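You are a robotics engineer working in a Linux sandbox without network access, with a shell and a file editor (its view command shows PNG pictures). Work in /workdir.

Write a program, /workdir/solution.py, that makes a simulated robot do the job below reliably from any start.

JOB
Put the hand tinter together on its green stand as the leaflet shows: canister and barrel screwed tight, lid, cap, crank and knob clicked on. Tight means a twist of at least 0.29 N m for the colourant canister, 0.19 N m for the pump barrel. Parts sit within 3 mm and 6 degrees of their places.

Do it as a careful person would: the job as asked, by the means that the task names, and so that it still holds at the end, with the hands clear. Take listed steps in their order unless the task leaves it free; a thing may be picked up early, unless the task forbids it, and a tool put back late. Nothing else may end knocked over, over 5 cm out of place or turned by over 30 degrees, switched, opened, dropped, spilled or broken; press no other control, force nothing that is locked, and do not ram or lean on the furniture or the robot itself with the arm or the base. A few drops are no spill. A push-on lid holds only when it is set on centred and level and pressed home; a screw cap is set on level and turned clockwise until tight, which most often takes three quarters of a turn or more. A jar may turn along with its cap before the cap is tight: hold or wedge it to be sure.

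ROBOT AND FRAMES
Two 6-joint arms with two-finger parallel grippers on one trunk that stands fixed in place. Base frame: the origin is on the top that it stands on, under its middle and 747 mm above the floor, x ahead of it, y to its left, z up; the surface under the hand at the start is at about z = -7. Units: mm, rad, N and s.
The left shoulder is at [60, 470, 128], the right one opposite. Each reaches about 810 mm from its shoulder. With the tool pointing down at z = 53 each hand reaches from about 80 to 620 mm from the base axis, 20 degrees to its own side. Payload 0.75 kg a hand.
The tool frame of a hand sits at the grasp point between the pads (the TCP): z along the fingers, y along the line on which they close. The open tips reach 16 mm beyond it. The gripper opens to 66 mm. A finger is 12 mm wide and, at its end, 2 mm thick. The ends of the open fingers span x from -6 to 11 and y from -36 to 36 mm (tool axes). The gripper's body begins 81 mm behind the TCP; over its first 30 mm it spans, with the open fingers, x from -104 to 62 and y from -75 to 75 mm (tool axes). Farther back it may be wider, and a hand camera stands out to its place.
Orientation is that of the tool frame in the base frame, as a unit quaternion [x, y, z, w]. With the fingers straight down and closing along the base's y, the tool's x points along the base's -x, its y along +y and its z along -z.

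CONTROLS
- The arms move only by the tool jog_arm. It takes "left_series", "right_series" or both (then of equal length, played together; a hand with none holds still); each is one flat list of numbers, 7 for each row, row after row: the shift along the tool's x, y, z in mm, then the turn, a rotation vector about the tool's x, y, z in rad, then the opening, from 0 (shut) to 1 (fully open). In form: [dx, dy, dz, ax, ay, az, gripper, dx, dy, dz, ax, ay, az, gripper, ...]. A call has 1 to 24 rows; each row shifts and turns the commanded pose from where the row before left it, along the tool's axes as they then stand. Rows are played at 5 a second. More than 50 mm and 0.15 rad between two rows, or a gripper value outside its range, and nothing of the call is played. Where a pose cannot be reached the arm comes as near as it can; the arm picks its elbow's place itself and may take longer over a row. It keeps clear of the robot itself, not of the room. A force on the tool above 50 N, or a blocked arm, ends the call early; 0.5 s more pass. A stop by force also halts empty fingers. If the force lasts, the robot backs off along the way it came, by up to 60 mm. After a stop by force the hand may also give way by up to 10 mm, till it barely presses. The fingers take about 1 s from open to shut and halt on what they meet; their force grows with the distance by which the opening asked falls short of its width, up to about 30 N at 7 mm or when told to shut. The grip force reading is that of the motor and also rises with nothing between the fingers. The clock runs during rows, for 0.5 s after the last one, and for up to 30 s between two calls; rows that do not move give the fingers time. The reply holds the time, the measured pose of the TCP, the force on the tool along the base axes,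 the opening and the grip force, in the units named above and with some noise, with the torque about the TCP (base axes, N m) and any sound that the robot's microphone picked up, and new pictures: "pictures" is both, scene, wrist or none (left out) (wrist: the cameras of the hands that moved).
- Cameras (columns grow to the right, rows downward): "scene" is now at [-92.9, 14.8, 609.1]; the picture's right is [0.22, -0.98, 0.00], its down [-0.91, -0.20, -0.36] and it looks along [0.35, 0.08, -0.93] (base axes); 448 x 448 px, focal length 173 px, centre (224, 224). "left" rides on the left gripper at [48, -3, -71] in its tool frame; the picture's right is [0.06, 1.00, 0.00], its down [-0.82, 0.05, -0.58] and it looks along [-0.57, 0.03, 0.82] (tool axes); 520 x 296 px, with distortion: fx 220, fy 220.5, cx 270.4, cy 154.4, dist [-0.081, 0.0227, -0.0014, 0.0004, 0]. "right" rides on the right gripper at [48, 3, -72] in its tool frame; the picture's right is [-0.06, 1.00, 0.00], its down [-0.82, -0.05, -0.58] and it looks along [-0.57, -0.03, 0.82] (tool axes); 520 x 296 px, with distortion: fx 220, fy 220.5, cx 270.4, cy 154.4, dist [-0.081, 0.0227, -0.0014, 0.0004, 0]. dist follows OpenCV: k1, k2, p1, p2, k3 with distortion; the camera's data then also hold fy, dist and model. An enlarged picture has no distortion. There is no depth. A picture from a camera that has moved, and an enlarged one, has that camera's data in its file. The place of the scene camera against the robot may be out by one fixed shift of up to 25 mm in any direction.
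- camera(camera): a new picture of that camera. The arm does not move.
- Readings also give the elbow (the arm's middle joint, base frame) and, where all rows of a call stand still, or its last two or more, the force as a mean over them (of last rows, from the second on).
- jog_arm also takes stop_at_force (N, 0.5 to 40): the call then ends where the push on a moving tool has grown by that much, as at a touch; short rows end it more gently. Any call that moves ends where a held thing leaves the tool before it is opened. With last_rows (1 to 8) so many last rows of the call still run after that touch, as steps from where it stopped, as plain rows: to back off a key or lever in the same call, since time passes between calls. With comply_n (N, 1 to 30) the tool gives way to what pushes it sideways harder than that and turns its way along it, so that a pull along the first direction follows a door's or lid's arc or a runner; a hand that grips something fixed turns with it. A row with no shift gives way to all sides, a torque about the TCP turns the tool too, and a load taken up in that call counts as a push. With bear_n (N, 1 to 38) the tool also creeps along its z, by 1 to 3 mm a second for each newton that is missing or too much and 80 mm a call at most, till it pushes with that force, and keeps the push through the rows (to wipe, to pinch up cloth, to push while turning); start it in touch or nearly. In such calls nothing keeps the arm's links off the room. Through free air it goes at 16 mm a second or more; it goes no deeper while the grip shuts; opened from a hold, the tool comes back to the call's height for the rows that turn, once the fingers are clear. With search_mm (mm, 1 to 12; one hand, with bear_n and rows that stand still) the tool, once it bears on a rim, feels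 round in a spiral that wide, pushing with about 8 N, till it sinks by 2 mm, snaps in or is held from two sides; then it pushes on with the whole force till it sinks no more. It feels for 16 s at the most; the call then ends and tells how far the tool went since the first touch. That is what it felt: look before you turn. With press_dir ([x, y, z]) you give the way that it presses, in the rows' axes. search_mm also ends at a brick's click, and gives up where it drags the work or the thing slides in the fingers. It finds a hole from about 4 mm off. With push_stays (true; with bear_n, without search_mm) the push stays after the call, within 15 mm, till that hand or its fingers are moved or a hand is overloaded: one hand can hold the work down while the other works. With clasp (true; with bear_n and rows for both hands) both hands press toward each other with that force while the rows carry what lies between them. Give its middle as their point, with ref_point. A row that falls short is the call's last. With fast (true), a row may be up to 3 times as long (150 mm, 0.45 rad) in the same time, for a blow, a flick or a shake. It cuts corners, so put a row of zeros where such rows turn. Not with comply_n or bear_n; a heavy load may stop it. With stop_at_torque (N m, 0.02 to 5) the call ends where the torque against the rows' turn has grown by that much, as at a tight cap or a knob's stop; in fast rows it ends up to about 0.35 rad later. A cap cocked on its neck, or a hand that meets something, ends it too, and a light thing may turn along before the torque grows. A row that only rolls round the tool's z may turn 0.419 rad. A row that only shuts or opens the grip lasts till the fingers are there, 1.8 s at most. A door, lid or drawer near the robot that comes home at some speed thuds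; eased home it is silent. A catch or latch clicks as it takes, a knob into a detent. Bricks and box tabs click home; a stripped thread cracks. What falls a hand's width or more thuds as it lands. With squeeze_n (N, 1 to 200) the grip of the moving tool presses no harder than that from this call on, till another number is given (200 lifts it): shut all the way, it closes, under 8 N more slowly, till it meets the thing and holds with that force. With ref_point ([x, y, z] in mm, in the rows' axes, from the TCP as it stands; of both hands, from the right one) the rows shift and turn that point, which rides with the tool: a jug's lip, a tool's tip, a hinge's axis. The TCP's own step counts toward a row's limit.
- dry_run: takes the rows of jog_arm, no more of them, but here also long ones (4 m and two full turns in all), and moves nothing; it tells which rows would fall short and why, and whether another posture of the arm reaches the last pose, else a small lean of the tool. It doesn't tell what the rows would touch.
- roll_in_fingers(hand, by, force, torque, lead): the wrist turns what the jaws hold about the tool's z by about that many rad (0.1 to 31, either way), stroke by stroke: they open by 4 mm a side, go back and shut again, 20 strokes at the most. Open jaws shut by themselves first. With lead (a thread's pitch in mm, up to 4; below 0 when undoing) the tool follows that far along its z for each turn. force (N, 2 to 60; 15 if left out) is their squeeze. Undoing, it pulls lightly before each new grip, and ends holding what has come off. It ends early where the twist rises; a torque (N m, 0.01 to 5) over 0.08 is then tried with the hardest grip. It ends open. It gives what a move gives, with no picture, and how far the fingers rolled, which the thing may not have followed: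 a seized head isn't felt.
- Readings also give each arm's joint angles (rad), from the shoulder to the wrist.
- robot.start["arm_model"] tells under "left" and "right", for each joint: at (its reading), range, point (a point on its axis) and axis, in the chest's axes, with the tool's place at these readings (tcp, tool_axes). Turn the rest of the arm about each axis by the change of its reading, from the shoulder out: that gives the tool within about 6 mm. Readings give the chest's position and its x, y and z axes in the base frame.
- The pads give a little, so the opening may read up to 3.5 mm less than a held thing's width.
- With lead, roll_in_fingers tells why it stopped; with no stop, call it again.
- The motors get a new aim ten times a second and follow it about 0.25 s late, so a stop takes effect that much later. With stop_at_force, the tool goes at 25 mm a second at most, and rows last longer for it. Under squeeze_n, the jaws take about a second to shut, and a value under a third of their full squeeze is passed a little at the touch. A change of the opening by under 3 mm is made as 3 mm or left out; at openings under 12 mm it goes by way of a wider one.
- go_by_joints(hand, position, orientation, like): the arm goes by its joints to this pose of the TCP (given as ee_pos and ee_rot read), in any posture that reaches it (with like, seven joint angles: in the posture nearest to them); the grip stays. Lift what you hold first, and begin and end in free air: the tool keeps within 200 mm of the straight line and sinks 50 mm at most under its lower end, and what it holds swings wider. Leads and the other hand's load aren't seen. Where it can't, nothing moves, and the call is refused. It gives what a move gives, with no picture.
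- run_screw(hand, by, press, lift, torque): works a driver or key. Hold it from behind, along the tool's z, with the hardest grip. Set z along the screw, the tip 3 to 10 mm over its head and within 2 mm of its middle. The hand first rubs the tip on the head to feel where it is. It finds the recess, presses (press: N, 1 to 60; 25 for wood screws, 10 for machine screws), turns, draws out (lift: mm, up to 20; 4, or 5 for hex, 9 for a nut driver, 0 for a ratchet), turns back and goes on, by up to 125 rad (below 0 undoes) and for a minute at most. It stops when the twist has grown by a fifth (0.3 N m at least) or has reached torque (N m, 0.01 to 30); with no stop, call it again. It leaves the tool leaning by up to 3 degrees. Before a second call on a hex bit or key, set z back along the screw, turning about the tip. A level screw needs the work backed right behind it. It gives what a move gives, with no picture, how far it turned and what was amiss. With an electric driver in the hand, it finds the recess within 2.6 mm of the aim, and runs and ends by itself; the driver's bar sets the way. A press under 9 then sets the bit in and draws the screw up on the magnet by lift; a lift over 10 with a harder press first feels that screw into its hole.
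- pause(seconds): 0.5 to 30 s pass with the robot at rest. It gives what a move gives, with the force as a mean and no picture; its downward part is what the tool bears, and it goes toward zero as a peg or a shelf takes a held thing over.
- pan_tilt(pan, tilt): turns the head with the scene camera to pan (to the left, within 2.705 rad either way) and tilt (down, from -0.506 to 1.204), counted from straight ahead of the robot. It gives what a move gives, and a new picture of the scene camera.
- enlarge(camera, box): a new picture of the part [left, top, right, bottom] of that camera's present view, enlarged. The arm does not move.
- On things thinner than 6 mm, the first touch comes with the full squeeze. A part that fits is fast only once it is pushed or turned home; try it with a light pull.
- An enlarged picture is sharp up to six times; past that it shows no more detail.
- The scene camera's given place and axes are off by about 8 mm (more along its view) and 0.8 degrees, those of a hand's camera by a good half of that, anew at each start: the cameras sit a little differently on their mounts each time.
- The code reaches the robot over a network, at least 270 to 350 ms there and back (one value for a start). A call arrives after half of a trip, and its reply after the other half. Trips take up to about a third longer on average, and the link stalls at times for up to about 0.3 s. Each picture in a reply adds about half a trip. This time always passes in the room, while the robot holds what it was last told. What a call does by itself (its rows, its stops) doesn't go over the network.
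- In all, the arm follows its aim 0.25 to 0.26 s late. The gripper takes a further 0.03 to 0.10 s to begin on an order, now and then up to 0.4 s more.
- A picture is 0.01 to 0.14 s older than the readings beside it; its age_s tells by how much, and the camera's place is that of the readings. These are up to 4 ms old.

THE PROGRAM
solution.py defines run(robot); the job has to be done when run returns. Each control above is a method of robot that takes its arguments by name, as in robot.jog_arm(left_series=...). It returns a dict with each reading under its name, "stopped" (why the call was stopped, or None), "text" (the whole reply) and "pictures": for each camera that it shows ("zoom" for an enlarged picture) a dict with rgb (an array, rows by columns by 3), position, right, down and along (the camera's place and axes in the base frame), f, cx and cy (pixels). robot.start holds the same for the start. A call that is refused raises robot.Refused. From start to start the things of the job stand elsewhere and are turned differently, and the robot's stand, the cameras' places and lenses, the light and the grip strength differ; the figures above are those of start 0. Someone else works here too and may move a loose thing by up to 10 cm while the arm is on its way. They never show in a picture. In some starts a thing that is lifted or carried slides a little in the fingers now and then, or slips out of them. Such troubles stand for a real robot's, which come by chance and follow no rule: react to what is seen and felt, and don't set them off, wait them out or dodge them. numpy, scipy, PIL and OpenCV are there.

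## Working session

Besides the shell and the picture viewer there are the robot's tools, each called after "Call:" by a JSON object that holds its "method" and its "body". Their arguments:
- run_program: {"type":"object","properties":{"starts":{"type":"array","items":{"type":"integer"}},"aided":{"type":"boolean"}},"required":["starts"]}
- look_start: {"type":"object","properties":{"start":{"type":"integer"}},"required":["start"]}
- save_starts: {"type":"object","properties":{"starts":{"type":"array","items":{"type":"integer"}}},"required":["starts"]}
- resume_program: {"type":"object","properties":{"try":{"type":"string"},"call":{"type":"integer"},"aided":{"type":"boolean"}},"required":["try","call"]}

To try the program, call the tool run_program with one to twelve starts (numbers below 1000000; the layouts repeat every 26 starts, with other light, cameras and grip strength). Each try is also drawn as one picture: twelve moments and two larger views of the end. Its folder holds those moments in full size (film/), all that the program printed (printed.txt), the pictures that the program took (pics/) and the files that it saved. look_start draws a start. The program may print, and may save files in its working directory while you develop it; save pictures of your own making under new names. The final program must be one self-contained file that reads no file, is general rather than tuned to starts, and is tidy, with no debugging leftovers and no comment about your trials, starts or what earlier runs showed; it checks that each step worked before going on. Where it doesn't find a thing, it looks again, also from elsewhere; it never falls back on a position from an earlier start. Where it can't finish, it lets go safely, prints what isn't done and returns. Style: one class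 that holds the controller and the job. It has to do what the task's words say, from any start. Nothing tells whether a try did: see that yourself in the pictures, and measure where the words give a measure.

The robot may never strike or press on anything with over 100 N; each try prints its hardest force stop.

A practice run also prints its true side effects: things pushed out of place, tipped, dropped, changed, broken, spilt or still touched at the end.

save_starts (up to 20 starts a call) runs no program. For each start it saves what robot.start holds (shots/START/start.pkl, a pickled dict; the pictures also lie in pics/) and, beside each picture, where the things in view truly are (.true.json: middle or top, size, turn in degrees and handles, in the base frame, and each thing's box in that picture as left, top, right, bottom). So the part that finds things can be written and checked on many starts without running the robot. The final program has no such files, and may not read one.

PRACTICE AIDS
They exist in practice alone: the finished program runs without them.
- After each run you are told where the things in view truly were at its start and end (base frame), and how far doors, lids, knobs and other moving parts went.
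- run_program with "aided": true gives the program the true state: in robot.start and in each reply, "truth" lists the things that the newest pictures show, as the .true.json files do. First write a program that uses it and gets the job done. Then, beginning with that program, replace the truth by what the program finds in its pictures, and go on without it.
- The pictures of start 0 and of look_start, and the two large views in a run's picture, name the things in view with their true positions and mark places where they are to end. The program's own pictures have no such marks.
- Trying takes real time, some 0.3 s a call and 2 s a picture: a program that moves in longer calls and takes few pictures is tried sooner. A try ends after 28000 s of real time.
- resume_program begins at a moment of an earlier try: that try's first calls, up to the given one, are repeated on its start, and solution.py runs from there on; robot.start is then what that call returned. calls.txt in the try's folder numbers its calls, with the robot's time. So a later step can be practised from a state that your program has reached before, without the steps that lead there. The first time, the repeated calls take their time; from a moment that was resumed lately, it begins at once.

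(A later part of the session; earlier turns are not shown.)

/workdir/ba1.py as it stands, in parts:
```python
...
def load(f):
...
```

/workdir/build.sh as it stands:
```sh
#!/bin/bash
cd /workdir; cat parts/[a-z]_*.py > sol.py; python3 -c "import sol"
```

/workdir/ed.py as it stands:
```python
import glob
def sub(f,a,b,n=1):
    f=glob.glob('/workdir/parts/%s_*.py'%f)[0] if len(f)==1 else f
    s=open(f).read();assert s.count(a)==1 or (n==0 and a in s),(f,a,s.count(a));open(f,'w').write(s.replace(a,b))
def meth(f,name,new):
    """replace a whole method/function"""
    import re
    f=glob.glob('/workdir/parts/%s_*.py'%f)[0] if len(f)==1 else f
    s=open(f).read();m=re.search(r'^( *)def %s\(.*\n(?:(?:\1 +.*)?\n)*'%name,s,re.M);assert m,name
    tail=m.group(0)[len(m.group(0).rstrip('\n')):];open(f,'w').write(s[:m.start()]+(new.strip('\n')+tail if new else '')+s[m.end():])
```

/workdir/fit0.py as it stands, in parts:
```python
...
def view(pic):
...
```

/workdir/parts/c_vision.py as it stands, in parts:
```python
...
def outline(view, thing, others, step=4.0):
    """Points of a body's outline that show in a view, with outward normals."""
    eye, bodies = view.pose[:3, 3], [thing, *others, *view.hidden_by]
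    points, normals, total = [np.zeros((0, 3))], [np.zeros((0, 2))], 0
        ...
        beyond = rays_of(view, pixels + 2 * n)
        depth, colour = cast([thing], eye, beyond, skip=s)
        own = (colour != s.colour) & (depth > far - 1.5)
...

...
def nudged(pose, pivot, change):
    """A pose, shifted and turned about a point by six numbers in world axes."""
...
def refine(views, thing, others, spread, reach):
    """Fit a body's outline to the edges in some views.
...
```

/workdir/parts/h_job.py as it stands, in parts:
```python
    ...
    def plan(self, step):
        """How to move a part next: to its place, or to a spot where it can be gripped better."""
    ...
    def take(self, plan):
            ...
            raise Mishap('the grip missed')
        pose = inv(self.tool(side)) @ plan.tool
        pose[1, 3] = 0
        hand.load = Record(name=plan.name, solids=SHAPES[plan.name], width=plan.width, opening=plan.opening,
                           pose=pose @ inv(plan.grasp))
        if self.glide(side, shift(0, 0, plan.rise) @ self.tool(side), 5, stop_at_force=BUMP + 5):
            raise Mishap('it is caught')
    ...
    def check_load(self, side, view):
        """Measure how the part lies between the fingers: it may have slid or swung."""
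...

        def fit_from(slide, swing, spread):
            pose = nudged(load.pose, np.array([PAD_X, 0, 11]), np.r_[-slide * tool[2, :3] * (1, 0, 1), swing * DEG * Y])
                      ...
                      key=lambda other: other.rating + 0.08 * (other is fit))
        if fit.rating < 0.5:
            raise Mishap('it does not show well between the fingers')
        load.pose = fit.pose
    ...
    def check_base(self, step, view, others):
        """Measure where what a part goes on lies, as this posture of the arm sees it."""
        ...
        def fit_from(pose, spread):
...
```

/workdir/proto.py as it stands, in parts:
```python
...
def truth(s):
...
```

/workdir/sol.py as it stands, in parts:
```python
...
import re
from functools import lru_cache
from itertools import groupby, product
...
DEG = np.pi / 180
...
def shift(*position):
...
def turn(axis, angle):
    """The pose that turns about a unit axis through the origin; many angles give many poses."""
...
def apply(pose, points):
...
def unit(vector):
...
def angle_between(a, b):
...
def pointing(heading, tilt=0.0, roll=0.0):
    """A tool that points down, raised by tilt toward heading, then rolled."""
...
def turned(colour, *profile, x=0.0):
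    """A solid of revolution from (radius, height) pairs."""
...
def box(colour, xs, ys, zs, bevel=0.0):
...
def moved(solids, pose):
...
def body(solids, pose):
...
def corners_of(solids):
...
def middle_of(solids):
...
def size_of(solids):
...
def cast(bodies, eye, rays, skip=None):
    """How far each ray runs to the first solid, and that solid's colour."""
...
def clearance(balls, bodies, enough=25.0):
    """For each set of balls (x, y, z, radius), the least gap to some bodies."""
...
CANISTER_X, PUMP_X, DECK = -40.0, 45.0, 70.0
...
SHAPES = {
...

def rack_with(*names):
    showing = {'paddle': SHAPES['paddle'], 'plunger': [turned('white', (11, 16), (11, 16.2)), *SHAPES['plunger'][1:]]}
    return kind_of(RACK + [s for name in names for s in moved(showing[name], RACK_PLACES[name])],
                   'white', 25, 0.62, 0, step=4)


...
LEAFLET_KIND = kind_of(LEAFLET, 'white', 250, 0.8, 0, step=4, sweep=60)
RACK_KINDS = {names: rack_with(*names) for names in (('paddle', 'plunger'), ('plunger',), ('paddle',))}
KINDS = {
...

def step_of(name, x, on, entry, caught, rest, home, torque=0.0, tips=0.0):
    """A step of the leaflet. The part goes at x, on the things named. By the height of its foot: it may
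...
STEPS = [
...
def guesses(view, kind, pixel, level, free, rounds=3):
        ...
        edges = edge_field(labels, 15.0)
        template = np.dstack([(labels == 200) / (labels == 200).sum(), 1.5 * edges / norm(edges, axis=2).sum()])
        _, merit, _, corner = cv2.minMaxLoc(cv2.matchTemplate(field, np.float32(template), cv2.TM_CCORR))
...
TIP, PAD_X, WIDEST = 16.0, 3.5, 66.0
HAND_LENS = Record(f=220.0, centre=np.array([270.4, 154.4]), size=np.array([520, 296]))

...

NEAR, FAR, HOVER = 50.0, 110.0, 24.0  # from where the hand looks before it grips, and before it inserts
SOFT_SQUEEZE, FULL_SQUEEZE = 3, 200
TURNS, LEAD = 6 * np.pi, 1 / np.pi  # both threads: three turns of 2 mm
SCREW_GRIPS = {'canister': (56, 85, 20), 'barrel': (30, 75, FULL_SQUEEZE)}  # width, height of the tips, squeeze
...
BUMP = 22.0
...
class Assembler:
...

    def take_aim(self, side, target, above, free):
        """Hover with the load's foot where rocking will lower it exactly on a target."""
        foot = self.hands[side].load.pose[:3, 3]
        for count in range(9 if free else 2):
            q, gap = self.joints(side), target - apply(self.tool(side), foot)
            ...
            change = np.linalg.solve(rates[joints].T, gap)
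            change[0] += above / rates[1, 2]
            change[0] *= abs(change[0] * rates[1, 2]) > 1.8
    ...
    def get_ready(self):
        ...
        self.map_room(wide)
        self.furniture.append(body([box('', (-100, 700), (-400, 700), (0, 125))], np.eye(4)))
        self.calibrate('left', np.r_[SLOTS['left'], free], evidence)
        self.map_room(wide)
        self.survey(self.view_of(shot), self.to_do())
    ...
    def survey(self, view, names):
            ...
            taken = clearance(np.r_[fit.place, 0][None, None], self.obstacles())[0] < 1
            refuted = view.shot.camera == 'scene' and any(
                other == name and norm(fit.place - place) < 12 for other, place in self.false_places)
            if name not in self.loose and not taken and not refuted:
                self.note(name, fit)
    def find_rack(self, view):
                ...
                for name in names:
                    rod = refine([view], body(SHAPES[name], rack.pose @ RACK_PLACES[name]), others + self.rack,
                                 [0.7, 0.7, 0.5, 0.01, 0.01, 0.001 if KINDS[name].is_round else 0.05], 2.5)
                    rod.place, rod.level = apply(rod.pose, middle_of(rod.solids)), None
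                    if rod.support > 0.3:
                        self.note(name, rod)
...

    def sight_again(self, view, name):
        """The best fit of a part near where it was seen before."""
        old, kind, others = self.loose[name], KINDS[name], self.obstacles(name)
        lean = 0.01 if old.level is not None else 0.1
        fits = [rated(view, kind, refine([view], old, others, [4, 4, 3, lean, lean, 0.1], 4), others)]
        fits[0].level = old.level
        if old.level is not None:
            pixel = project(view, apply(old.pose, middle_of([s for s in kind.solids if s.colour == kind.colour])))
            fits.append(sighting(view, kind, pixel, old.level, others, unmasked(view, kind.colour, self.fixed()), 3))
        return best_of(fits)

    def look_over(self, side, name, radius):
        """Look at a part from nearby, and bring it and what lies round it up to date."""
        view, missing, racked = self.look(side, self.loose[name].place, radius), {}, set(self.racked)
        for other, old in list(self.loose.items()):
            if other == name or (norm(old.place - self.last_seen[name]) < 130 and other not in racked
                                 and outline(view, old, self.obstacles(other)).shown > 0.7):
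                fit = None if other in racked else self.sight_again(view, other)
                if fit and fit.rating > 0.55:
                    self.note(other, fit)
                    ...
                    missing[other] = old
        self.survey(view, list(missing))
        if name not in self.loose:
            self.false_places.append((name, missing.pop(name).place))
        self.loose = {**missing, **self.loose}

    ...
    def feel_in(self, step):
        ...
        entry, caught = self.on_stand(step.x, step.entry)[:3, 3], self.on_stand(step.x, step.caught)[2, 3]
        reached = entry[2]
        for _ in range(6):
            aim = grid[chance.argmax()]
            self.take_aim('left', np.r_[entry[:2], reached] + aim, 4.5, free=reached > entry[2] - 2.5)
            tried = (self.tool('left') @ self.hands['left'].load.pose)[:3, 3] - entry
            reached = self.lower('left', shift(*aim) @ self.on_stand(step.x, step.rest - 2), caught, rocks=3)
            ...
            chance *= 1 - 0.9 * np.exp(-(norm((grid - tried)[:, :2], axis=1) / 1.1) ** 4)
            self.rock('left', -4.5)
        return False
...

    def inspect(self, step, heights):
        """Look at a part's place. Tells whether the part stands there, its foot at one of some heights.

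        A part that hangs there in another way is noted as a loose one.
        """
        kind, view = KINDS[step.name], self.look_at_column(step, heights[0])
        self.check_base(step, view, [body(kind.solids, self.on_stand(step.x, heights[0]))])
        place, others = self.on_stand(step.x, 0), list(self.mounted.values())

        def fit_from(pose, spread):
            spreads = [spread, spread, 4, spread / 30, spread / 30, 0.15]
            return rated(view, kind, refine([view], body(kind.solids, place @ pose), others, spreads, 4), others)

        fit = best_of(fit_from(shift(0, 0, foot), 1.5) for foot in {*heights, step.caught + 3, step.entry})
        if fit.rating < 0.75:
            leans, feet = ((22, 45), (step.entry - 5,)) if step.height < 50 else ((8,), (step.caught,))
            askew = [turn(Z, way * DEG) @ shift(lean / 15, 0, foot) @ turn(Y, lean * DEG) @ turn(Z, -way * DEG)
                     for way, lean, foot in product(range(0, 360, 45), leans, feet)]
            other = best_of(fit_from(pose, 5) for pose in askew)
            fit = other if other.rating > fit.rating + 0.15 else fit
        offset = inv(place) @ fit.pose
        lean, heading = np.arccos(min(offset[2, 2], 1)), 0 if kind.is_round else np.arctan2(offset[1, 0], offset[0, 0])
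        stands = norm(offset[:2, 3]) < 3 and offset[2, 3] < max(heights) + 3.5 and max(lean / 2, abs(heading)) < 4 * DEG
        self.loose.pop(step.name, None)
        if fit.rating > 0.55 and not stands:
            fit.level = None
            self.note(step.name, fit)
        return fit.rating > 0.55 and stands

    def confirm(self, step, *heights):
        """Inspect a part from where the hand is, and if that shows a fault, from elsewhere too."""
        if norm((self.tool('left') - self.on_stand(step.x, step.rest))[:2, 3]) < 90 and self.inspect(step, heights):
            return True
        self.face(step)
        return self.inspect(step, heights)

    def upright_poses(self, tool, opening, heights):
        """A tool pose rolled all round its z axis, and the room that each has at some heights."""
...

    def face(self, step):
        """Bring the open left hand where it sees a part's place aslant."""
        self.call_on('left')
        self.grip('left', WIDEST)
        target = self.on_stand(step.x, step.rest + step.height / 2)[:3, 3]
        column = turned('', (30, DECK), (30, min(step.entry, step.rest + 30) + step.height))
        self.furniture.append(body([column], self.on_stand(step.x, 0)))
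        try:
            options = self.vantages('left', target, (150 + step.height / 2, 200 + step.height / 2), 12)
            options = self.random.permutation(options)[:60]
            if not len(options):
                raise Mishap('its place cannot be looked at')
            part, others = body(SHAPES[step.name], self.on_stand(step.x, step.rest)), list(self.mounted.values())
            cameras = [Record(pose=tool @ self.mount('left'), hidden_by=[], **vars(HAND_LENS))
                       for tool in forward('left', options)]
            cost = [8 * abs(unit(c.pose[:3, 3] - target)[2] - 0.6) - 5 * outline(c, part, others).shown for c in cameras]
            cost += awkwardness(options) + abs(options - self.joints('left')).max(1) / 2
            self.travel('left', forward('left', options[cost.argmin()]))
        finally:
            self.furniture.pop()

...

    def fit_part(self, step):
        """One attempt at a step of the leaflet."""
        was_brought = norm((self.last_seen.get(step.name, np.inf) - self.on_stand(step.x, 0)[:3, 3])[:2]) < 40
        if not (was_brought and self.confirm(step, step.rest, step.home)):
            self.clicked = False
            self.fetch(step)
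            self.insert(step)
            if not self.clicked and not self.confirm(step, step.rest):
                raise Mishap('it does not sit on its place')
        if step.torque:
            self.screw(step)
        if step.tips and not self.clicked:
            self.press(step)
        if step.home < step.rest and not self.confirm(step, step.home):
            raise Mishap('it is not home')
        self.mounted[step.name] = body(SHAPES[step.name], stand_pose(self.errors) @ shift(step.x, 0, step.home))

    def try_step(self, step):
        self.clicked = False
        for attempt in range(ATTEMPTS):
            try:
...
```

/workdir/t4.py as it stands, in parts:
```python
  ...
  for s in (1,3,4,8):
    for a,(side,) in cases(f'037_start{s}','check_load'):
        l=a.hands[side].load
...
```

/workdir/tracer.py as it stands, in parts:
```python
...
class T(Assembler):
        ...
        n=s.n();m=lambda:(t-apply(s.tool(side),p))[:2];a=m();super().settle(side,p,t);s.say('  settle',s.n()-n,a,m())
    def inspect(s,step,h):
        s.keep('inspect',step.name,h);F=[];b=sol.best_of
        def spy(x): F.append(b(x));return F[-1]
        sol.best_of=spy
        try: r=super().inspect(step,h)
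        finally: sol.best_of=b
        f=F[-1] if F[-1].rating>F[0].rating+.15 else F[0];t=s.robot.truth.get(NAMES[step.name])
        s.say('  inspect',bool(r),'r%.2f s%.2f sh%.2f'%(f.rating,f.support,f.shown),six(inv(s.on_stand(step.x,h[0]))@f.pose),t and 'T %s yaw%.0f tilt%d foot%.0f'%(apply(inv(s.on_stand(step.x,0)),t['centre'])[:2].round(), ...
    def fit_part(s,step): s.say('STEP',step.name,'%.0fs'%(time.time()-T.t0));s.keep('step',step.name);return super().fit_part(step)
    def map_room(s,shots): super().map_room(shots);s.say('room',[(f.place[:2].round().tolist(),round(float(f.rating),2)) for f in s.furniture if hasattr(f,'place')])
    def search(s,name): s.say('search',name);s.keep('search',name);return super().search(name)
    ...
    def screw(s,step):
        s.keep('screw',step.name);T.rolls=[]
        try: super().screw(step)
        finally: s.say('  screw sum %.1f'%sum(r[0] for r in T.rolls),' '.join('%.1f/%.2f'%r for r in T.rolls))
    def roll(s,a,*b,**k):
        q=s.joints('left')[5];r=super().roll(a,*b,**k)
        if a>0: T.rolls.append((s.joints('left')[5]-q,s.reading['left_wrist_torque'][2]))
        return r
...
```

View /tmp/m.jpg

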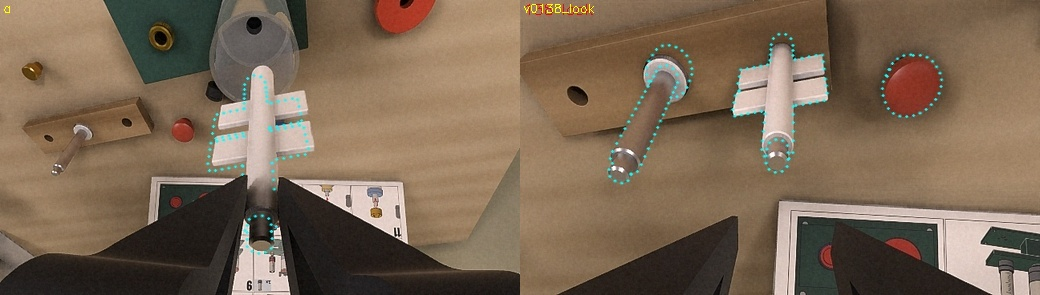

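```bash
cd /workdir && cat > /tmp/e3.py <<'E'
from ed import *
sub('c',"eye, bodies = view.pose[:3, 3], [thing, *others, *view.hidden_by]","eye, bodies = view.pose[:3, 3], [*map(opaque, (thing, *others)), *view.hidden_by]")
sub('c',"cast([thing], eye, beyond, skip=s)","cast(bodies[:1], eye, beyond, skip=s)")
sub('h',"""        pose = inv(self.tool(side)) @ plan.tool
        pose[1, 3] = 0
        hand.load = Record(name=plan.name, solids=SHAPES[plan.name], width=plan.width, opening=plan.opening,
                           pose=pose @ inv(plan.grasp))
""","""        off = inv(self.tool(side)) @ plan.tool
        pose, site = off @ inv(plan.grasp), apply(off, PADS)
        pose = nudged(pose, site, np.r_[-site[1] * Y, pose[1, 2] * np.cross(Y, pose[:3, 2])])  # the pads square it up
        hand.load = Record(name=plan.name, solids=SHAPES[plan.name], width=plan.width, opening=plan.opening, pose=pose)
""")
sub('e',"HAND_LENS =","PADS = np.array([PAD_X, 0, 11])\nHAND_LENS =")
s=open('parts/h_job.py').read()
a=s.index("        def fit_from(slide, swing, spread):");b=s.index("        if fit.rating < 0.5:\n            raise Mishap('it does not show")
s=s[:a]+'''        def fit_from(slide, swing):
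            pose = nudged(load.pose, PADS, np.r_[-slide * tool[2, :3] * (1, 0, 1), swing * DEG * Y])
            fit = refine([local], body(solids, pose), others, [1.8, 0.8, 1.8, 0.02, 0.05, 0.04], 3.5)
            change = fit.pose @ inv(load.pose)
            surprise = np.hypot(norm(apply(change, PADS) - PADS) / 3, angle_between(fit.pose, load.pose) / (4 * DEG))
            fit.rating = (fit.support + fit.all_round) / 2 / kind.usual - 0.06 * np.log(1 + surprise ** 2)
            return fit

        fit = max((fit_from(*start) for start in product((-3, 0, 3, 7, 12), (0, -4, 4, -10, 10, -20, 20))),
                  key=lambda other: other.rating)
'''+s[b:]
open('parts/h_job.py','w').write(s)
E
python3 /tmp/e3.py && ./build.sh && cat > t5.py <<'E'
from t4 import *
os.makedirs('/tmp/o',exist_ok=True)
for s in (1,3,4,8):
    for a,(side,) in cases(f'037_start{s}','check_load'):
        l=a.hands[side].load
        if l.name not in sys.argv[1:]: continue
        c=apply(inv(l.pose),PADS);site=apply(l.pose,c*(0,0,1));l.pose=nudged(l.pose,site,np.r_[-site[1]*Y,l.pose[1,2]*np.cross(Y,l.pose[:3,2])])
        print(s,l.name,end=' ');t=time.time()
        try: a.check_load(side,lastview(a))
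        except Mishap: pass
print(time.time()-t)
E
python3 t5.py paddle barrel canister | sed 's/  */ /g'
cat > t6.py <<'E'
from t4 import *
S={x.name:x for x in STEPS};names=list(S)
for s in (0,1,3,4,8,10):
    for a,(name,h) in cases(f'037_start{s}','inspect'):
        v=lastview(a,a.n()+1);o=[]
        for nm in (name,):
            st=S[nm];Assembler.check_base(a,st,v,[body(SHAPES[nm],a.on_stand(st.x,h[0]))]);O=list(a.mounted.values())
            f=rated(v,KINDS[nm],refine([v],body(SHAPES[nm],a.on_stand(st.x,h[0])),O,[1,1,2,.02,.02,.1],3),O)
            t=[t for t in a.robot.r.L[a.n()+1][2]['truth'] if t['name']==NAMES[nm]]
            o.append('%s s%.2f a%.2f sh%.2f c%.2f %s'%(nm,f.support,f.all_round,f.shown,contrast(v,f,KINDS[nm].colour,O),(inv(a.on_stand(st.x,h[0]))@f.pose)[:3,3]))
            if t: t=t[0];o.append('T d%.0f tilt%d dz%.0f'%(norm(apply(inv(a.on_stand(st.x,0)),t['centre'])[:2]),t['tilt'],t['foot_top_z'][0]-a.table.height-h[0]))
        st=S[names[names.index(name)+1]];O.append(f);g=refine([v],body(SHAPES[st.name],a.on_stand(st.x,st.rest)),O,[1,1,2,.02,.02,.1],3)
        print(s,a.n()+1,*o,'| next s%.2f a%.2f sh%.1f'%(g.support,g.all_round,g.shown))
E
python3 t6.py | sort -k3,3 -s | sed 's/  */ /g'
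```

```text
1 canister 112 t246 load r0.93 sh0.56 [-1.6 -0.5 -1.1] [-0. 0.8 0.3]
1 paddle 222 t570 load r1.15 sh0.84 [0.2 0.2 0.6] [-0.1 -0.8 0. ]
1 barrel 404 t915 load r1.00 sh0.60 [1.4 0.1 0.6] [-0. -2.3 -0. ]
1 barrel 444 t990 load r0.98 sh1.00 [ 0.7 -0. -1.5] [ 0.5 -0.3 0.1]
3 canister 117 t250 load r1.15 sh0.67 [-0.4 0.2 -1.6] [ 0.1 0.1 -0.3]
3 paddle 185 t402 load r0.96 sh0.95 [-0.9 0.4 0.9] [ 0.9 0.8 -0.3]
3 barrel 435 t916 load r0.97 sh1.00 [ 0.5 -0.3 -0.4] [-0. 0.2 -0.1]
3 barrel 461 t972 load r1.06 sh0.99 [ 0.1 0.2 -0. ] [-0.4 0. 0.1]
4 canister 101 t235 load r1.17 sh0.81 [1.1 0.3 0.4] [ 0. -0.2 0.2]
4 paddle 180 t415 load r1.12 sh0.91 [-1. 0. 3.1] [0.2 0.4 0.4]
4 barrel 332 t650 load r0.93 sh1.00 [ 1.9 0.4 -3.3] [0.1 0.1 0.6]
8 canister 80 t165 load r0.91 sh0.69 [-0.9 0. -3.7] [-0. 1. 0.]
8 paddle 151 t323 load r1.03 sh0.91 [-0.2 0.6 -0.1] [-0.3 3.9 0.1]
8 paddle 172 t367 load r0.66 sh0.96 [-0.4 -0.4 0.5] [-0.1 -1.1 0.6]
8 paddle 201 t432 load r0.92 sh0.55 [-0.8 -0. -1.1] [-0.3 0.6 0.2]
8 paddle 226 t478 load r0.98 sh0.53 [ 2. 0.4 -2.7] [ 0.3 -0.5 0.3]
0.7157225608825684
1 461 barrel s0.79 a0.79 sh1.00 c0.69 [ 0.4 -0. 0. ] T d4 tilt0 dz1 | next s0.19 a0.16 sh0.8
1 688 barrel s0.80 a0.79 sh1.00 c0.70 [ 0.3 -0.1 0. ] T d4 tilt0 dz1 | next s0.26 a0.27 sh1.0
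3 478 barrel s0.78 a0.77 sh1.00 c0.77 [0.4 0.2 0.7] T d4 tilt0 dz1 | next s0.26 a0.23 sh0.8
3 657 barrel s0.80 a0.79 sh1.00 c0.77 [0.4 0.2 0.6] T d4 tilt0 dz1 | next s0.15 a0.12 sh0.9
4 344 barrel s0.73 a0.73 sh1.00 c0.24 [ 0. 0.2 -0.2] T d3 tilt0 dz-2 | next s0.21 a0.26 sh0.8
4 350 barrel s0.71 a0.61 sh1.00 c0.70 [-0.3 -0.1 -0.2] T d3 tilt0 dz-2 | next s0.21 a0.15 sh0.7
4 747 barrel s0.82 a0.80 sh1.00 c0.53 [ 0.5 -0. -0.5] T d2 tilt0 dz-2 | next s0.28 a0.36 sh1.0
1 121 canister s0.65 a0.60 sh0.53 c-0.13 [-0.3 1.1 1.7] T d3 tilt0 dz1 | next s0.13 a0.14 sh0.7
1 124 canister s0.62 a0.56 sh1.00 c0.84 [-0.4 -0.4 0. ] T d4 tilt0 dz1 | next s0.09 a0.12 sh0.8
1 164 canister s0.68 a0.66 sh1.00 c0.89 [ 0.2 -0.3 1. ] T d3 tilt0 dz1 | next s0.11 a0.13 sh0.9
3 127 canister s0.53 a0.41 sh0.72 c0.74 [0.1 0.1 0.1] T d5 tilt0 dz1 | next s0.04 a0.05 sh0.8
3 167 canister s0.62 a0.60 sh1.00 c0.88 [0.1 0.1 0.6] T d4 tilt0 dz1 | next s0.09 a0.10 sh0.9
4 116 canister s0.51 a0.46 sh0.83 c0.07 [-0.2 -0.1 1. ] T d3 tilt0 dz-2 | next s0.18 a0.18 sh0.6
4 122 canister s0.63 a0.55 sh1.00 c0.72 [-0.4 0.4 0.3] T d3 tilt0 dz-2 | next s0.14 a0.10 sh0.7
4 162 canister s0.66 a0.65 sh1.00 c0.89 [ 0. -0.1 0.6] T d3 tilt0 dz-2 | next s0.07 a0.06 sh0.9
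8 90 canister s0.54 a0.38 sh0.84 c0.19 [-0.2 0. 0.4] T d2 tilt0 dz-1 | next s0.15 a0.10 sh0.7
8 93 canister s0.60 a0.55 sh1.00 c0.36 [-0.2 0. 0.2] T d2 tilt0 dz-1 | next s0.17 a0.32 sh0.7
8 133 canister s0.65 a0.64 sh1.00 c0.87 [ 0.3 -0.5 0.9] T d2 tilt0 dz-1 | next s0.12 a0.12 sh0.9
10 90 canister s0.31 a0.31 sh0.55 c0.07 [0.9 0.7 1.4] T d8 tilt0 dz2 | next s0.16 a0.13 sh0.6
10 93 canister s0.59 a0.52 sh0.99 c0.15 [-0.7 1.7 0.7] T d8 tilt0 dz2 | next s0.09 a0.08 sh0.7
10 97 canister s0.47 a0.44 sh1.00 c0.18 [-0.2 1.5 -0.2] T d8 tilt0 dz2 | next s0.11 a0.09 sh0.8
1 303 crank s0.64 a0.66 sh0.96 c0.24 [ 0.6 -0.4 0.3] T d15 tilt0 dz1 | next s0.14 a0.15 sh0.3
1 306 crank s0.65 a0.61 sh1.00 c0.52 [0.1 0.2 0.2] T d16 tilt0 dz1 | next s0.00 a0.00 sh0.0
1 316 crank s0.76 a0.83 sh0.77 c0.67 [ 1. 0.1 -0.2] T d16 tilt0 dz1 | next s0.00 a0.00 sh0.0
3 371 crank s0.76 a0.73 sh1.00 c0.84 [ 1. 0.7 -0.3] T d14 tilt0 dz1 | next s0.00 a0.00 sh0.0
3 382 crank s0.58 a0.60 sh1.00 c0.81 [ 0.6 0.7 -0.9] T d14 tilt0 dz1 | next s0.67 a0.64 sh0.3
4 270 crank s0.65 a0.66 sh1.00 c0.45 [ 1.1 -0.8 -0.7] T d15 tilt0 dz-2 | next s0.00 a0.00 sh0.0
4 281 crank s0.64 a0.76 sh1.00 c0.82 [ 0.7 0.2 -0.8] T d14 tilt0 dz-2 | next s0.87 a0.85 sh0.3
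1 270 lid s0.95 a0.95 sh1.00 c0.96 [ 0.3 -0.4 1.3] T d3 tilt0 dz1 | next s0.08 a0.07 sh1.0
3 238 lid s0.96 a0.96 sh1.00 c0.96 [-0.3 0.2 1.7] T d5 tilt0 dz2 | next s0.03 a0.03 sh1.0
3 249 lid s0.95 a0.95 sh0.91 c0.95 [-0. 0.2 1.5] T d4 tilt0 dz2 | next s0.12 a0.07 sh0.7
4 241 lid s0.95 a0.95 sh1.00 c0.96 [ 0.4 -0.3 1.4] T d3 tilt0 dz-1 | next s0.10 a0.10 sh1.0
8 282 lid s0.91 a0.91 sh1.00 c0.95 [ 0.3 -0.6 1.8] T d2 tilt0 dz-1 | next s0.12 a0.14 sh0.9
1 240 paddle s0.79 a0.78 sh0.91 c0.55 [-0.4 0. -0.1] T d3 tilt0 dz2 | next s0.33 a0.33 sh1.0
3 208 paddle s0.76 a0.76 sh0.86 c0.71 [-0.2 0.3 0.6] T d5 tilt0 dz2 | next s0.22 a0.22 sh1.0
4 202 paddle s0.83 a0.79 sh0.88 c0.68 [-0.2 0.2 -0. ] T d3 tilt0 dz-1 | next s0.27 a0.27 sh1.0
8 247 paddle s0.81 a0.79 sh0.86 c0.78 [-0.3 0.5 0. ] T d3 tilt0 dz-0 | next s0.32 a0.33 sh1.0
1 739 plunger s0.54 a0.48 sh1.00 c0.66 [-0.8 1.1 1. ] T d6 tilt2 dz10 | next s0.23 a0.22 sh0.9
1 742 plunger s0.46 a0.34 sh0.88 c0.26 [-0.2 0.2 0.2] T d6 tilt2 dz10 | next s0.23 a0.19 sh0.9
1 746 plunger s0.51 a0.37 sh0.93 c0.41 [ 0.4 -0. 0.3] T d6 tilt2 dz10 | next s0.27 a0.27 sh0.9
3 696 plunger s0.47 a0.31 sh0.39 c0.00 [0.8 0.2 1. ] T d6 tilt2 dz49 | next s0.03 a0.04 sh0.6
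3 700 plunger s0.39 a0.41 sh1.00 c0.19 [ 1.3 -0.2 0.9] T d5 tilt2 dz49 | next s0.20 a0.18 sh0.9
3 704 plunger s0.37 a0.37 sh1.00 c0.16 [0.8 0. 0.7] T d6 tilt2 dz49 | next s0.21 a0.17 sh0.9
0 58 seal s0.06 a0.06 sh1.00 c0.95 [ 0.2 -0.1 0.2] T d6 tilt26 dz7 | next s0.10 a0.15 sh0.6
0 61 seal s0.05 a0.05 sh0.82 c0.56 [-0.5 0.3 -0.1] T d5 tilt26 dz7 | next s0.05 a0.04 sh0.5
0 65 seal s0.10 a0.10 sh0.82 c0.51 [0. 0.2 0.4] T d6 tilt26 dz7 | next s0.08 a0.07 sh0.4
0 83 seal s0.52 a0.52 sh1.00 c0.85 [ 0.8 -1.4 0.9] T d4 tilt24 dz4 | next s0.05 a0.07 sh0.6
0 87 seal s0.05 a0.05 sh0.82 c0.78 [ 0. -0.2 0.3] T d4 tilt24 dz4 | next s0.07 a0.08 sh0.4
0 116 seal s0.30 a0.30 sh1.00 c0.96 [0.8 0. 0.7] T d3 tilt24 dz6 | next s0.03 a0.02 sh0.6
0 120 seal s0.08 a0.09 sh0.83 c0.94 [ 0.2 -0. 0.6] T d1 tilt24 dz6 | next s0.04 a0.02 sh0.4
1 89 seal s0.88 a0.88 sh1.00 c0.84 [ 0.4 -0. 0.8] T d3 tilt0 dz1 | next s0.15 a0.17 sh0.5
3 71 seal s0.97 a0.97 sh1.00 c0.92 [-0.4 0.2 0.7] T d5 tilt0 dz1 | next s0.06 a0.06 sh0.5
4 66 seal s0.94 a0.95 sh1.00 c0.95 [0.1 0.5 1.4] T d3 tilt0 dz-2 | next s0.11 a0.11 sh0.6
8 60 seal s0.93 a0.93 sh1.00 c0.95 [ 0.1 -0.1 0.8] T d2 tilt0 dz-1 | next s0.14 a0.13 sh0.6
10 62 seal s0.90 a0.91 sh1.00 c0.92 [0. 0.6 0.9] T d10 tilt0 dz2 | next s0.10 a0.09 sh0.5
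1 348 valve s0.86 a0.86 sh0.48 c0.76 [-0.5 -0.6 0.4] T d3 tilt0 dz1 | next s0.10 a0.11 sh0.7
3 411 valve s0.83 a0.82 sh0.51 c0.94 [0. 0.3 0.5] T d4 tilt0 dz1 | next s0.06 a0.06 sh0.6
4 309 valve s0.81 a0.79 sh0.33 c0.97 [0.1 0.1 0.1] T d3 tilt0 dz-2 | next s0.06 a0.06 sh0.8
4 313 valve s0.91 a0.89 sh0.53 c0.55 [0.6 0.3 0.5] T d3 tilt0 dz-2 | next s0.10 a0.11 sh0.8
```

```bash
cd /workdir && cat > /tmp/e4.py <<'E'
from ed import *
meth('b','rack_with','''
def rack_with(*names):
    return kind_of(RACK + [s for name in names for s in moved(RACKED[name].solids, RACK_PLACES[name])],
                   'white', 25, 0.62, 0, step=4)
''')
sub('b',"RACK_KINDS =","""RACKED = {'paddle': kind_of(SHAPES['paddle'], 'white', 30, 0.7, 0, step=8, sweep=90),
          'plunger': kind_of([turned('white', (1, 0), (11, 16), (11, 16.2)), *SHAPES['plunger'][1:]], 'white', 18, 0.6, 0)}
RACK_KINDS =""")
s=open('parts/b_models.py').read()
a=s.index("def step_of");s=s[:a]+'''def step_of(name, x, on, entry, caught, rest, home, torque=0.0, tips=0.0, snaps=False):
    """A step of the leaflet. The part goes at x, on the things named. By the height of its foot: it may
    touch them from entry on, can be let go once it is caught, and comes to rest. Then it is screwed
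    home with a torque, or, if it snaps or sticks, pressed home with the fingertips so far apart."""
    return Record(name=name, x=x, on=on.split(), entry=entry, caught=caught, rest=rest, home=home,
                  torque=torque, tips=tips, snaps=snaps, height=corners_of(SHAPES[name])[:, 2].max())


STEPS = [
    step_of('seal', CANISTER_X, 'stand', 91, 84, 70, 70, tips=26),
    step_of('canister', CANISTER_X, 'stand seal', 91, 88.3, 84, 78, torque=0.29),
    step_of('paddle', CANISTER_X, 'stand canister', 183, 100, 94, 94),
    step_of('lid', CANISTER_X, 'stand canister', 207, 181, 178, 177, tips=30, snaps=True),
    step_of('crank', CANISTER_X, 'lid', 207, 201.5, 198, 197, tips=11, snaps=True),
    step_of('valve', PUMP_X, 'stand', 82, 78, 71, 71, tips=5),
    step_of('barrel', PUMP_X, 'stand', 95, 78.7, 76, 70, torque=0.19),
    step_of('plunger', PUMP_X, 'stand barrel', 165, 159, 98, 98, tips=1),
    step_of('cap', PUMP_X, 'stand barrel', 204, 162.5, 159.5, 158.5, tips=22, snaps=True),
    step_of('collar', PUMP_X, 'lid cap', 204, 187, 176, 176, tips=17),
    step_of('knob', PUMP_X, 'lid cap collar', 204, 198.5, 195, 194, tips=5, snaps=True),
]
SOFT = {'seal'}
'''
open('parts/b_models.py','w').write(s)
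meth('g','sight_again','''
    def sight_again(self, view, name):
        """The best fit of a part near where it was seen before."""
        old, others = self.loose[name], self.obstacles(name)
        kind, doubt = (RACKED[name], 0.3) if name in self.racked else (KINDS[name], 1.5)
        pose, lean = old.pose, 0.1
        if old.level is not None:
            pose, lean = shift(0, 0, old.level - self.table.height - self.sunk(name, pose)) @ pose, 0.01
        fits = [rated(view, kind, refine([view], body(kind.solids, pose), others, [4, 4, doubt, lean, lean, 0.1], 4), others)]
        if old.level is not None:
            pixel = project(view, apply(pose, middle_of([s for s in kind.solids if s.colour == kind.colour])))
            fits.append(sighting(view, kind, pixel, old.level, others, unmasked(view, kind.colour, self.fixed()), doubt))
        fit = best_of(f for f in fits if f.rating and (name not in self.racked or norm(f.place - old.place) < 15))
        fit.solids, fit.level = SHAPES[name], old.level
        return fit
''')
sub('g',"""        view, missing, racked = self.look(side, self.loose[name].place, radius), {}, set(self.racked)
""","""        view, missing = self.look(side, self.loose[name].place, radius), {}
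""")
sub('g',""" < 130 and other not in racked
""",""" < 130 and other not in self.racked
""")
sub('g',"""                fit = None if other in racked else self.sight_again(view, other)
                if fit and fit.rating > 0.55:""","""                fit = self.sight_again(view, other)
                if fit.rating > 0.55:""")
sub('g',"""        self.survey(view, list(missing))
        if name not in self.loose:
            self.false_places.append((name, missing.pop(name).place))
""","""        if name in missing and name in self.racked:
            del self.loose[name], missing[name]
        self.survey(view, list(missing))
        if name in missing and name not in self.loose:
            self.false_places.append((name, missing.pop(name).place))
""")
sub('g',"""                    rod = refine([view], body(SHAPES[name], rack.pose @ RACK_PLACES[name]), others + self.rack,
                                 [0.7, 0.7, 0.5, 0.01, 0.01, 0.001 if KINDS[name].is_round else 0.05], 2.5)
                    rod.place, rod.level = apply(rod.pose, middle_of(rod.solids)), None
""","""                    rod = refine([view], body(RACKED[name].solids, rack.pose @ RACK_PLACES[name]), others + self.rack,
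                                 [0.7, 0.7, 0.5, 0.005, 0.005, 0.001 if KINDS[name].is_round else 0.05], 2.5)
                    rod.solids, rod.level = SHAPES[name], self.table.height + RACK_PLACES[name][2, 3]
                    rod.place = apply(rod.pose, middle_of(rod.solids))
""")
sub('g',"""            refuted = view.shot.camera == 'scene' and any(
                other == name and norm(fit.place - place) < 12 for other, place in self.false_places)
            if name not in self.loose and not taken and not refuted:""","""            refuted = sum(other == name and norm(fit.place - place) < size_of(fit.solids) / 2
                          for other, place in self.false_places)
            if name not in self.loose and not taken and fit.rating > 0.55 + 0.25 * refuted:""")
meth('h','inspect','''
    def inspect(self, step, heights):
        """Look at a part's place. Tells whether the part stands there, its foot at one of some heights.

        A part that hangs there in another way is noted as a loose one.
        """
        kind, view = KINDS[step.name], self.look_at_column(step, heights[0])
        self.check_base(step, view, [body(kind.solids, self.on_stand(step.x, heights[0]))])
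        place, others = self.on_stand(step.x, 0), [b for name, b in self.mounted.items() if name != step.name]

        def fit_from(pose, spread):
            spreads = [spread, spread, 1 + spread, spread / 35, spread / 35, 0.15]
            fit = rated(view, kind, refine([view], body(kind.solids, place @ pose), others, spreads, 3.5), others)
            if spread == 1:
                fit.rating = fit.all_round / kind.usual * ramp(fit.shown, 0.2, 0.45)
            return fit

        fit = best_of(fit_from(shift(0, 0, foot), 1) for foot in heights)
        rivals = [fit_from(shift(0, 0, foot), 1) for foot in np.arange(max(heights) + 5, step.entry + 3, 4)]
        if fit.rating < 0.8:
            leans, feet = ((22, 45), (step.entry - 5, step.caught - 3)) if step.height < 50 else ((8,), (step.caught,))
            rivals += [fit_from(turn(Z, way) @ shift(lean / 15, 0, foot) @ turn(Y, lean * DEG) @ turn(Z, -way), 5)
                       for way, lean, foot in product(np.arange(0, 360, 45) * DEG, leans, feet)]
            rivals += [fit_from(turn(Z, way * DEG) @ shift(0, 0, heights[0]), 1)
                       for way in range(15, 0 if kind.is_round else 360, 15)]
        fit = max(fit, *rivals, key=lambda other: other.rating + 0.12 * (other is fit))
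        offset = inv(place) @ fit.pose
        lean, heading = np.arccos(min(offset[2, 2], 1)), 0 if kind.is_round else np.arctan2(offset[1, 0], offset[0, 0])
        heading = np.arctan(np.tan(heading)) if step.name == 'paddle' else heading
        stands = norm(offset[:2, 3]) < 3 and offset[2, 3] < max(heights) + 3.5 and max(lean / 2, abs(heading)) < 4 * DEG
        self.loose.pop(step.name, None)
        if fit.rating > 0.62 and not stands:
            fit.level = None
            fit.stuck = norm(offset[:2, 3]) < 4.5 and offset[2, 3] < step.caught + 2 and abs(heading) < 4 * DEG
            self.note(step.name, fit)
        return fit.rating > 0.62 and stands
''')
meth('h','press','''
    def press(self, step, pose):
        """Press a part home with the fingertips, until it clicks if it is to."""
        top = apply(pose, corners_of([s for s in SHAPES[step.name] if abs(s.middle[0]) < 1])[:, 2].max() * Z)
        tools = shift(*top) @ pointing(self.random.uniform(0, 2 * np.pi, 60)) @ shift(-PAD_X, 0, -TIP)
        sink = self.on_stand(step.x, step.home)[2, 3] - pose[2, 3]
        q = inverse('left', np.array([shift(0, 0, height) @ tools for height in (sink, 0, 30)]))
        room = clearance(arm_balls('left', np.nan_to_num(q), hand_balls(step.tips)[hand_balls(0)[:, 3] > 2]),
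                         self.obstacles(step.name), 12).min(0)
        merit = np.where(self.reaches('left', q).all(0) & (room > 0),
                         room - awkwardness(q[0]) - abs(q[0] - self.joints('left')).max(1), -np.inf)
        if merit.max() == -np.inf:
            raise Mishap('there is no room to press it')
        tool = tools[merit.argmax()]
        self.grip('left', step.tips)
        with self.avoiding(body(SHAPES[step.name], pose)):
            self.travel('left', shift(0, 0, 36) @ tool)
        if self.come_down('left', shift(0, 0, 5) @ tool, stop_at_force=BUMP):
            raise Mishap('the fingers met something')
        self.take_aim('left', (PAD_X, 0, TIP), top, True)
        self.rock('left', 5)
        for force in (15, 25, 33, 38) if step.snaps else (10, 16):
            if not self.clicked:
                self.bear('left', force, 6 + int(-sink / 4))
        self.glide('left', shift(0, 0, 40) @ tool, 8)
        if step.snaps and not self.clicked:
            raise Mishap('it does not click')

    @contextmanager
    def avoiding(self, thing):
        self.furniture.append(thing)
        try:
            yield
        finally:
            self.furniture.pop()
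''')
meth('h','face','''
    def face(self, step):
        """Bring the open left hand where it sees a part's place aslant."""
        self.call_on('left')
        self.grip('left', WIDEST)
        target = self.on_stand(step.x, step.rest + step.height / 2)[:3, 3]
        column = turned('', (30, DECK), (30, min(step.entry, step.rest + 60) + step.height))
        with self.avoiding(body([column], self.on_stand(step.x, 0))):
            options = self.vantages('left', target, (150 + step.height / 2, 200 + step.height / 2), 12)
            options = self.random.permutation(options)[:60]
            if not len(options):
                raise Mishap('its place cannot be looked at')
            part = body(SHAPES[step.name], self.on_stand(step.x, step.rest))
            others = [b for name, b in self.mounted.items() if name != step.name]
            cameras = [Record(pose=tool @ self.mount('left'), hidden_by=[], **vars(HAND_LENS))
                       for tool in forward('left', options)]
            cost = [8 * abs(unit(c.pose[:3, 3] - target)[2] - 0.6) - 5 * outline(c, part, others).shown for c in cameras]
            cost += awkwardness(options) + abs(options - self.joints('left')).max(1) / 2
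            self.travel('left', forward('left', options[cost.argmin()]))
''')
sub('g',"""        self.furniture.append(body([box('', (-100, 700), (-400, 700), (0, 125))], np.eye(4)))
        self.calibrate('left', np.r_[SLOTS['left'], free], evidence)
""","""        with self.avoiding(body([box('', (-100, 700), (-400, 700), (0, 125))], np.eye(4))):
            self.calibrate('left', np.r_[SLOTS['left'], free], evidence)
""")
sub('a',"from functools","from contextlib import contextmanager\nfrom functools")
sub('f',"""    def take_aim(self, side, target, above, free):
        \"\"\"Hover with the load's foot where rocking will lower it exactly on a target.\"\"\"
        foot = self.hands[side].load.pose[:3, 3]
""","""    def take_aim(self, side, foot, target, free):
        \"\"\"Hover with a point of the tool's frame where rocking will lower it exactly on a target.\"\"\"
""")
sub('f',"change[0] += above / rates","change[0] += POISE / rates")
sub('f',"NEAR, FAR, HOVER = 50.0, 110.0, 24.0  # from where the hand looks before it grips, and before it inserts\n","NEAR, FAR, HOVER = 50.0, 110.0, 24.0  # from where the hand looks before it grips, and before it inserts\nPOISE = 4.5  # from where it takes aim\n")
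sub('h',"""np.r_[entry[:2], reached] + aim, 4.5, free=reached > entry[2] - 2.5)
            tried = (self.tool('left') @ self.hands['left'].load.pose)[:3, 3] - entry""","""foot, np.r_[entry[:2], reached] + aim, free=reached > entry[2] - 2.5)
            tried = apply(self.tool('left'), foot) - entry""")
sub('h',"        reached = entry[2]\n","        foot, reached = self.hands['left'].load.pose[:3, 3], entry[2]\n")
sub('h',"self.rock('left', -4.5)","self.rock('left', -POISE)")
meth('h','fit_part','''
    def fit_part(self, step):
        """One attempt at a step of the leaflet."""
        was_brought = norm((self.last_seen.get(step.name, np.inf) - self.on_stand(step.x, 0)[:3, 3])[:2]) < 40
        seated = was_brought and self.confirm(step, step.rest, step.home)
        if not seated:
            self.clicked = False
            self.fetch(step)
            self.insert(step)
            seated = self.clicked or self.confirm(step, step.rest)
        if not seated and not (step.tips and getattr(self.loose.get(step.name), 'stuck', False)):
            raise Mishap('it does not sit on its place')
        if step.torque and not self.screw(step):
            raise Mishap('it does not get tight')
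        if not seated or (step.snaps and not self.clicked):
            self.press(step, self.on_stand(step.x, step.rest) if seated else self.loose[step.name].pose)
        if (not seated or step.home < step.rest) and not self.confirm(step, step.home):
            raise Mishap('it is not home')
        self.mounted[step.name] = body(SHAPES[step.name], stand_pose(self.errors) @ shift(step.x, 0, step.home))
''')
sub('d',"1.5 * edges / norm(edges, axis=2).sum()])","1.5 * edges / (norm(edges, axis=2).sum() + 1e-6)])")
t='/workdir/tracer.py'
meth(t,'lower','''
    def lower(s,side,pose,e,rocks=0):
        n=s.n();r=super().lower(side,pose,e,rocks);p=inv(s.on_stand(0,0))@s.tool(side)@s.hands[side].load.pose;s.say('  lower',s.n()-n,p[:3,3],'ok' if r<e or e<-999 else 'HIGH','F',s.reading[side+'_wrist_force']);return r
''')
meth(t,'settle','''
    def take_aim(s,side,p,t,free):
        n=s.n();m=lambda:(t-apply(s.tool(side),p));a=m();super().take_aim(side,p,t,free);s.say('  settle',s.n()-n,a,m())
''')
meth(t,'inspect','''
    def inspect(s,step,h):
        s.keep('inspect',step.name,h);F=[];b=sol.best_of
        def spy(x): F.append(b(x));return F[-1]
        sol.best_of=spy
        try: r=super().inspect(step,h)
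        finally: sol.best_of=b
        f=s.loose.get(step.name,F[0]);t=s.robot.truth.get(NAMES[step.name])
        s.say('  inspect',bool(r),'r%.2f s%.2f sh%.2f'%(f.rating,f.support,f.shown),six(inv(s.on_stand(step.x,h[0]))@f.pose),t and 'T %s yaw%.0f tilt%d foot%.0f'%(apply(inv(s.on_stand(step.x,0)),t['centre'])[:2].round(),(t['yaw']-s.errors[33]/DEG+180)%360-180,t['tilt'],t['foot_top_z'][0]-s.table.height) or '');s.pic('inspect',s.v,[f]);return r
''')
sub(t,"try: super().screw(step)","try: return super().screw(step)")
sub(t,"if a>0: T.rolls","if a>0 and s.hands['left'].opening==0: T.rolls")
E
python3 /tmp/e4.py && ./build.sh && python3 -m pyflakes sol.py 2>/dev/null; python3 -c "import tracer"; cat solution.py
```

```text
import sys; sys.path.insert(0,'/workdir')
import tracer
def run(robot): tracer.go(robot)
```

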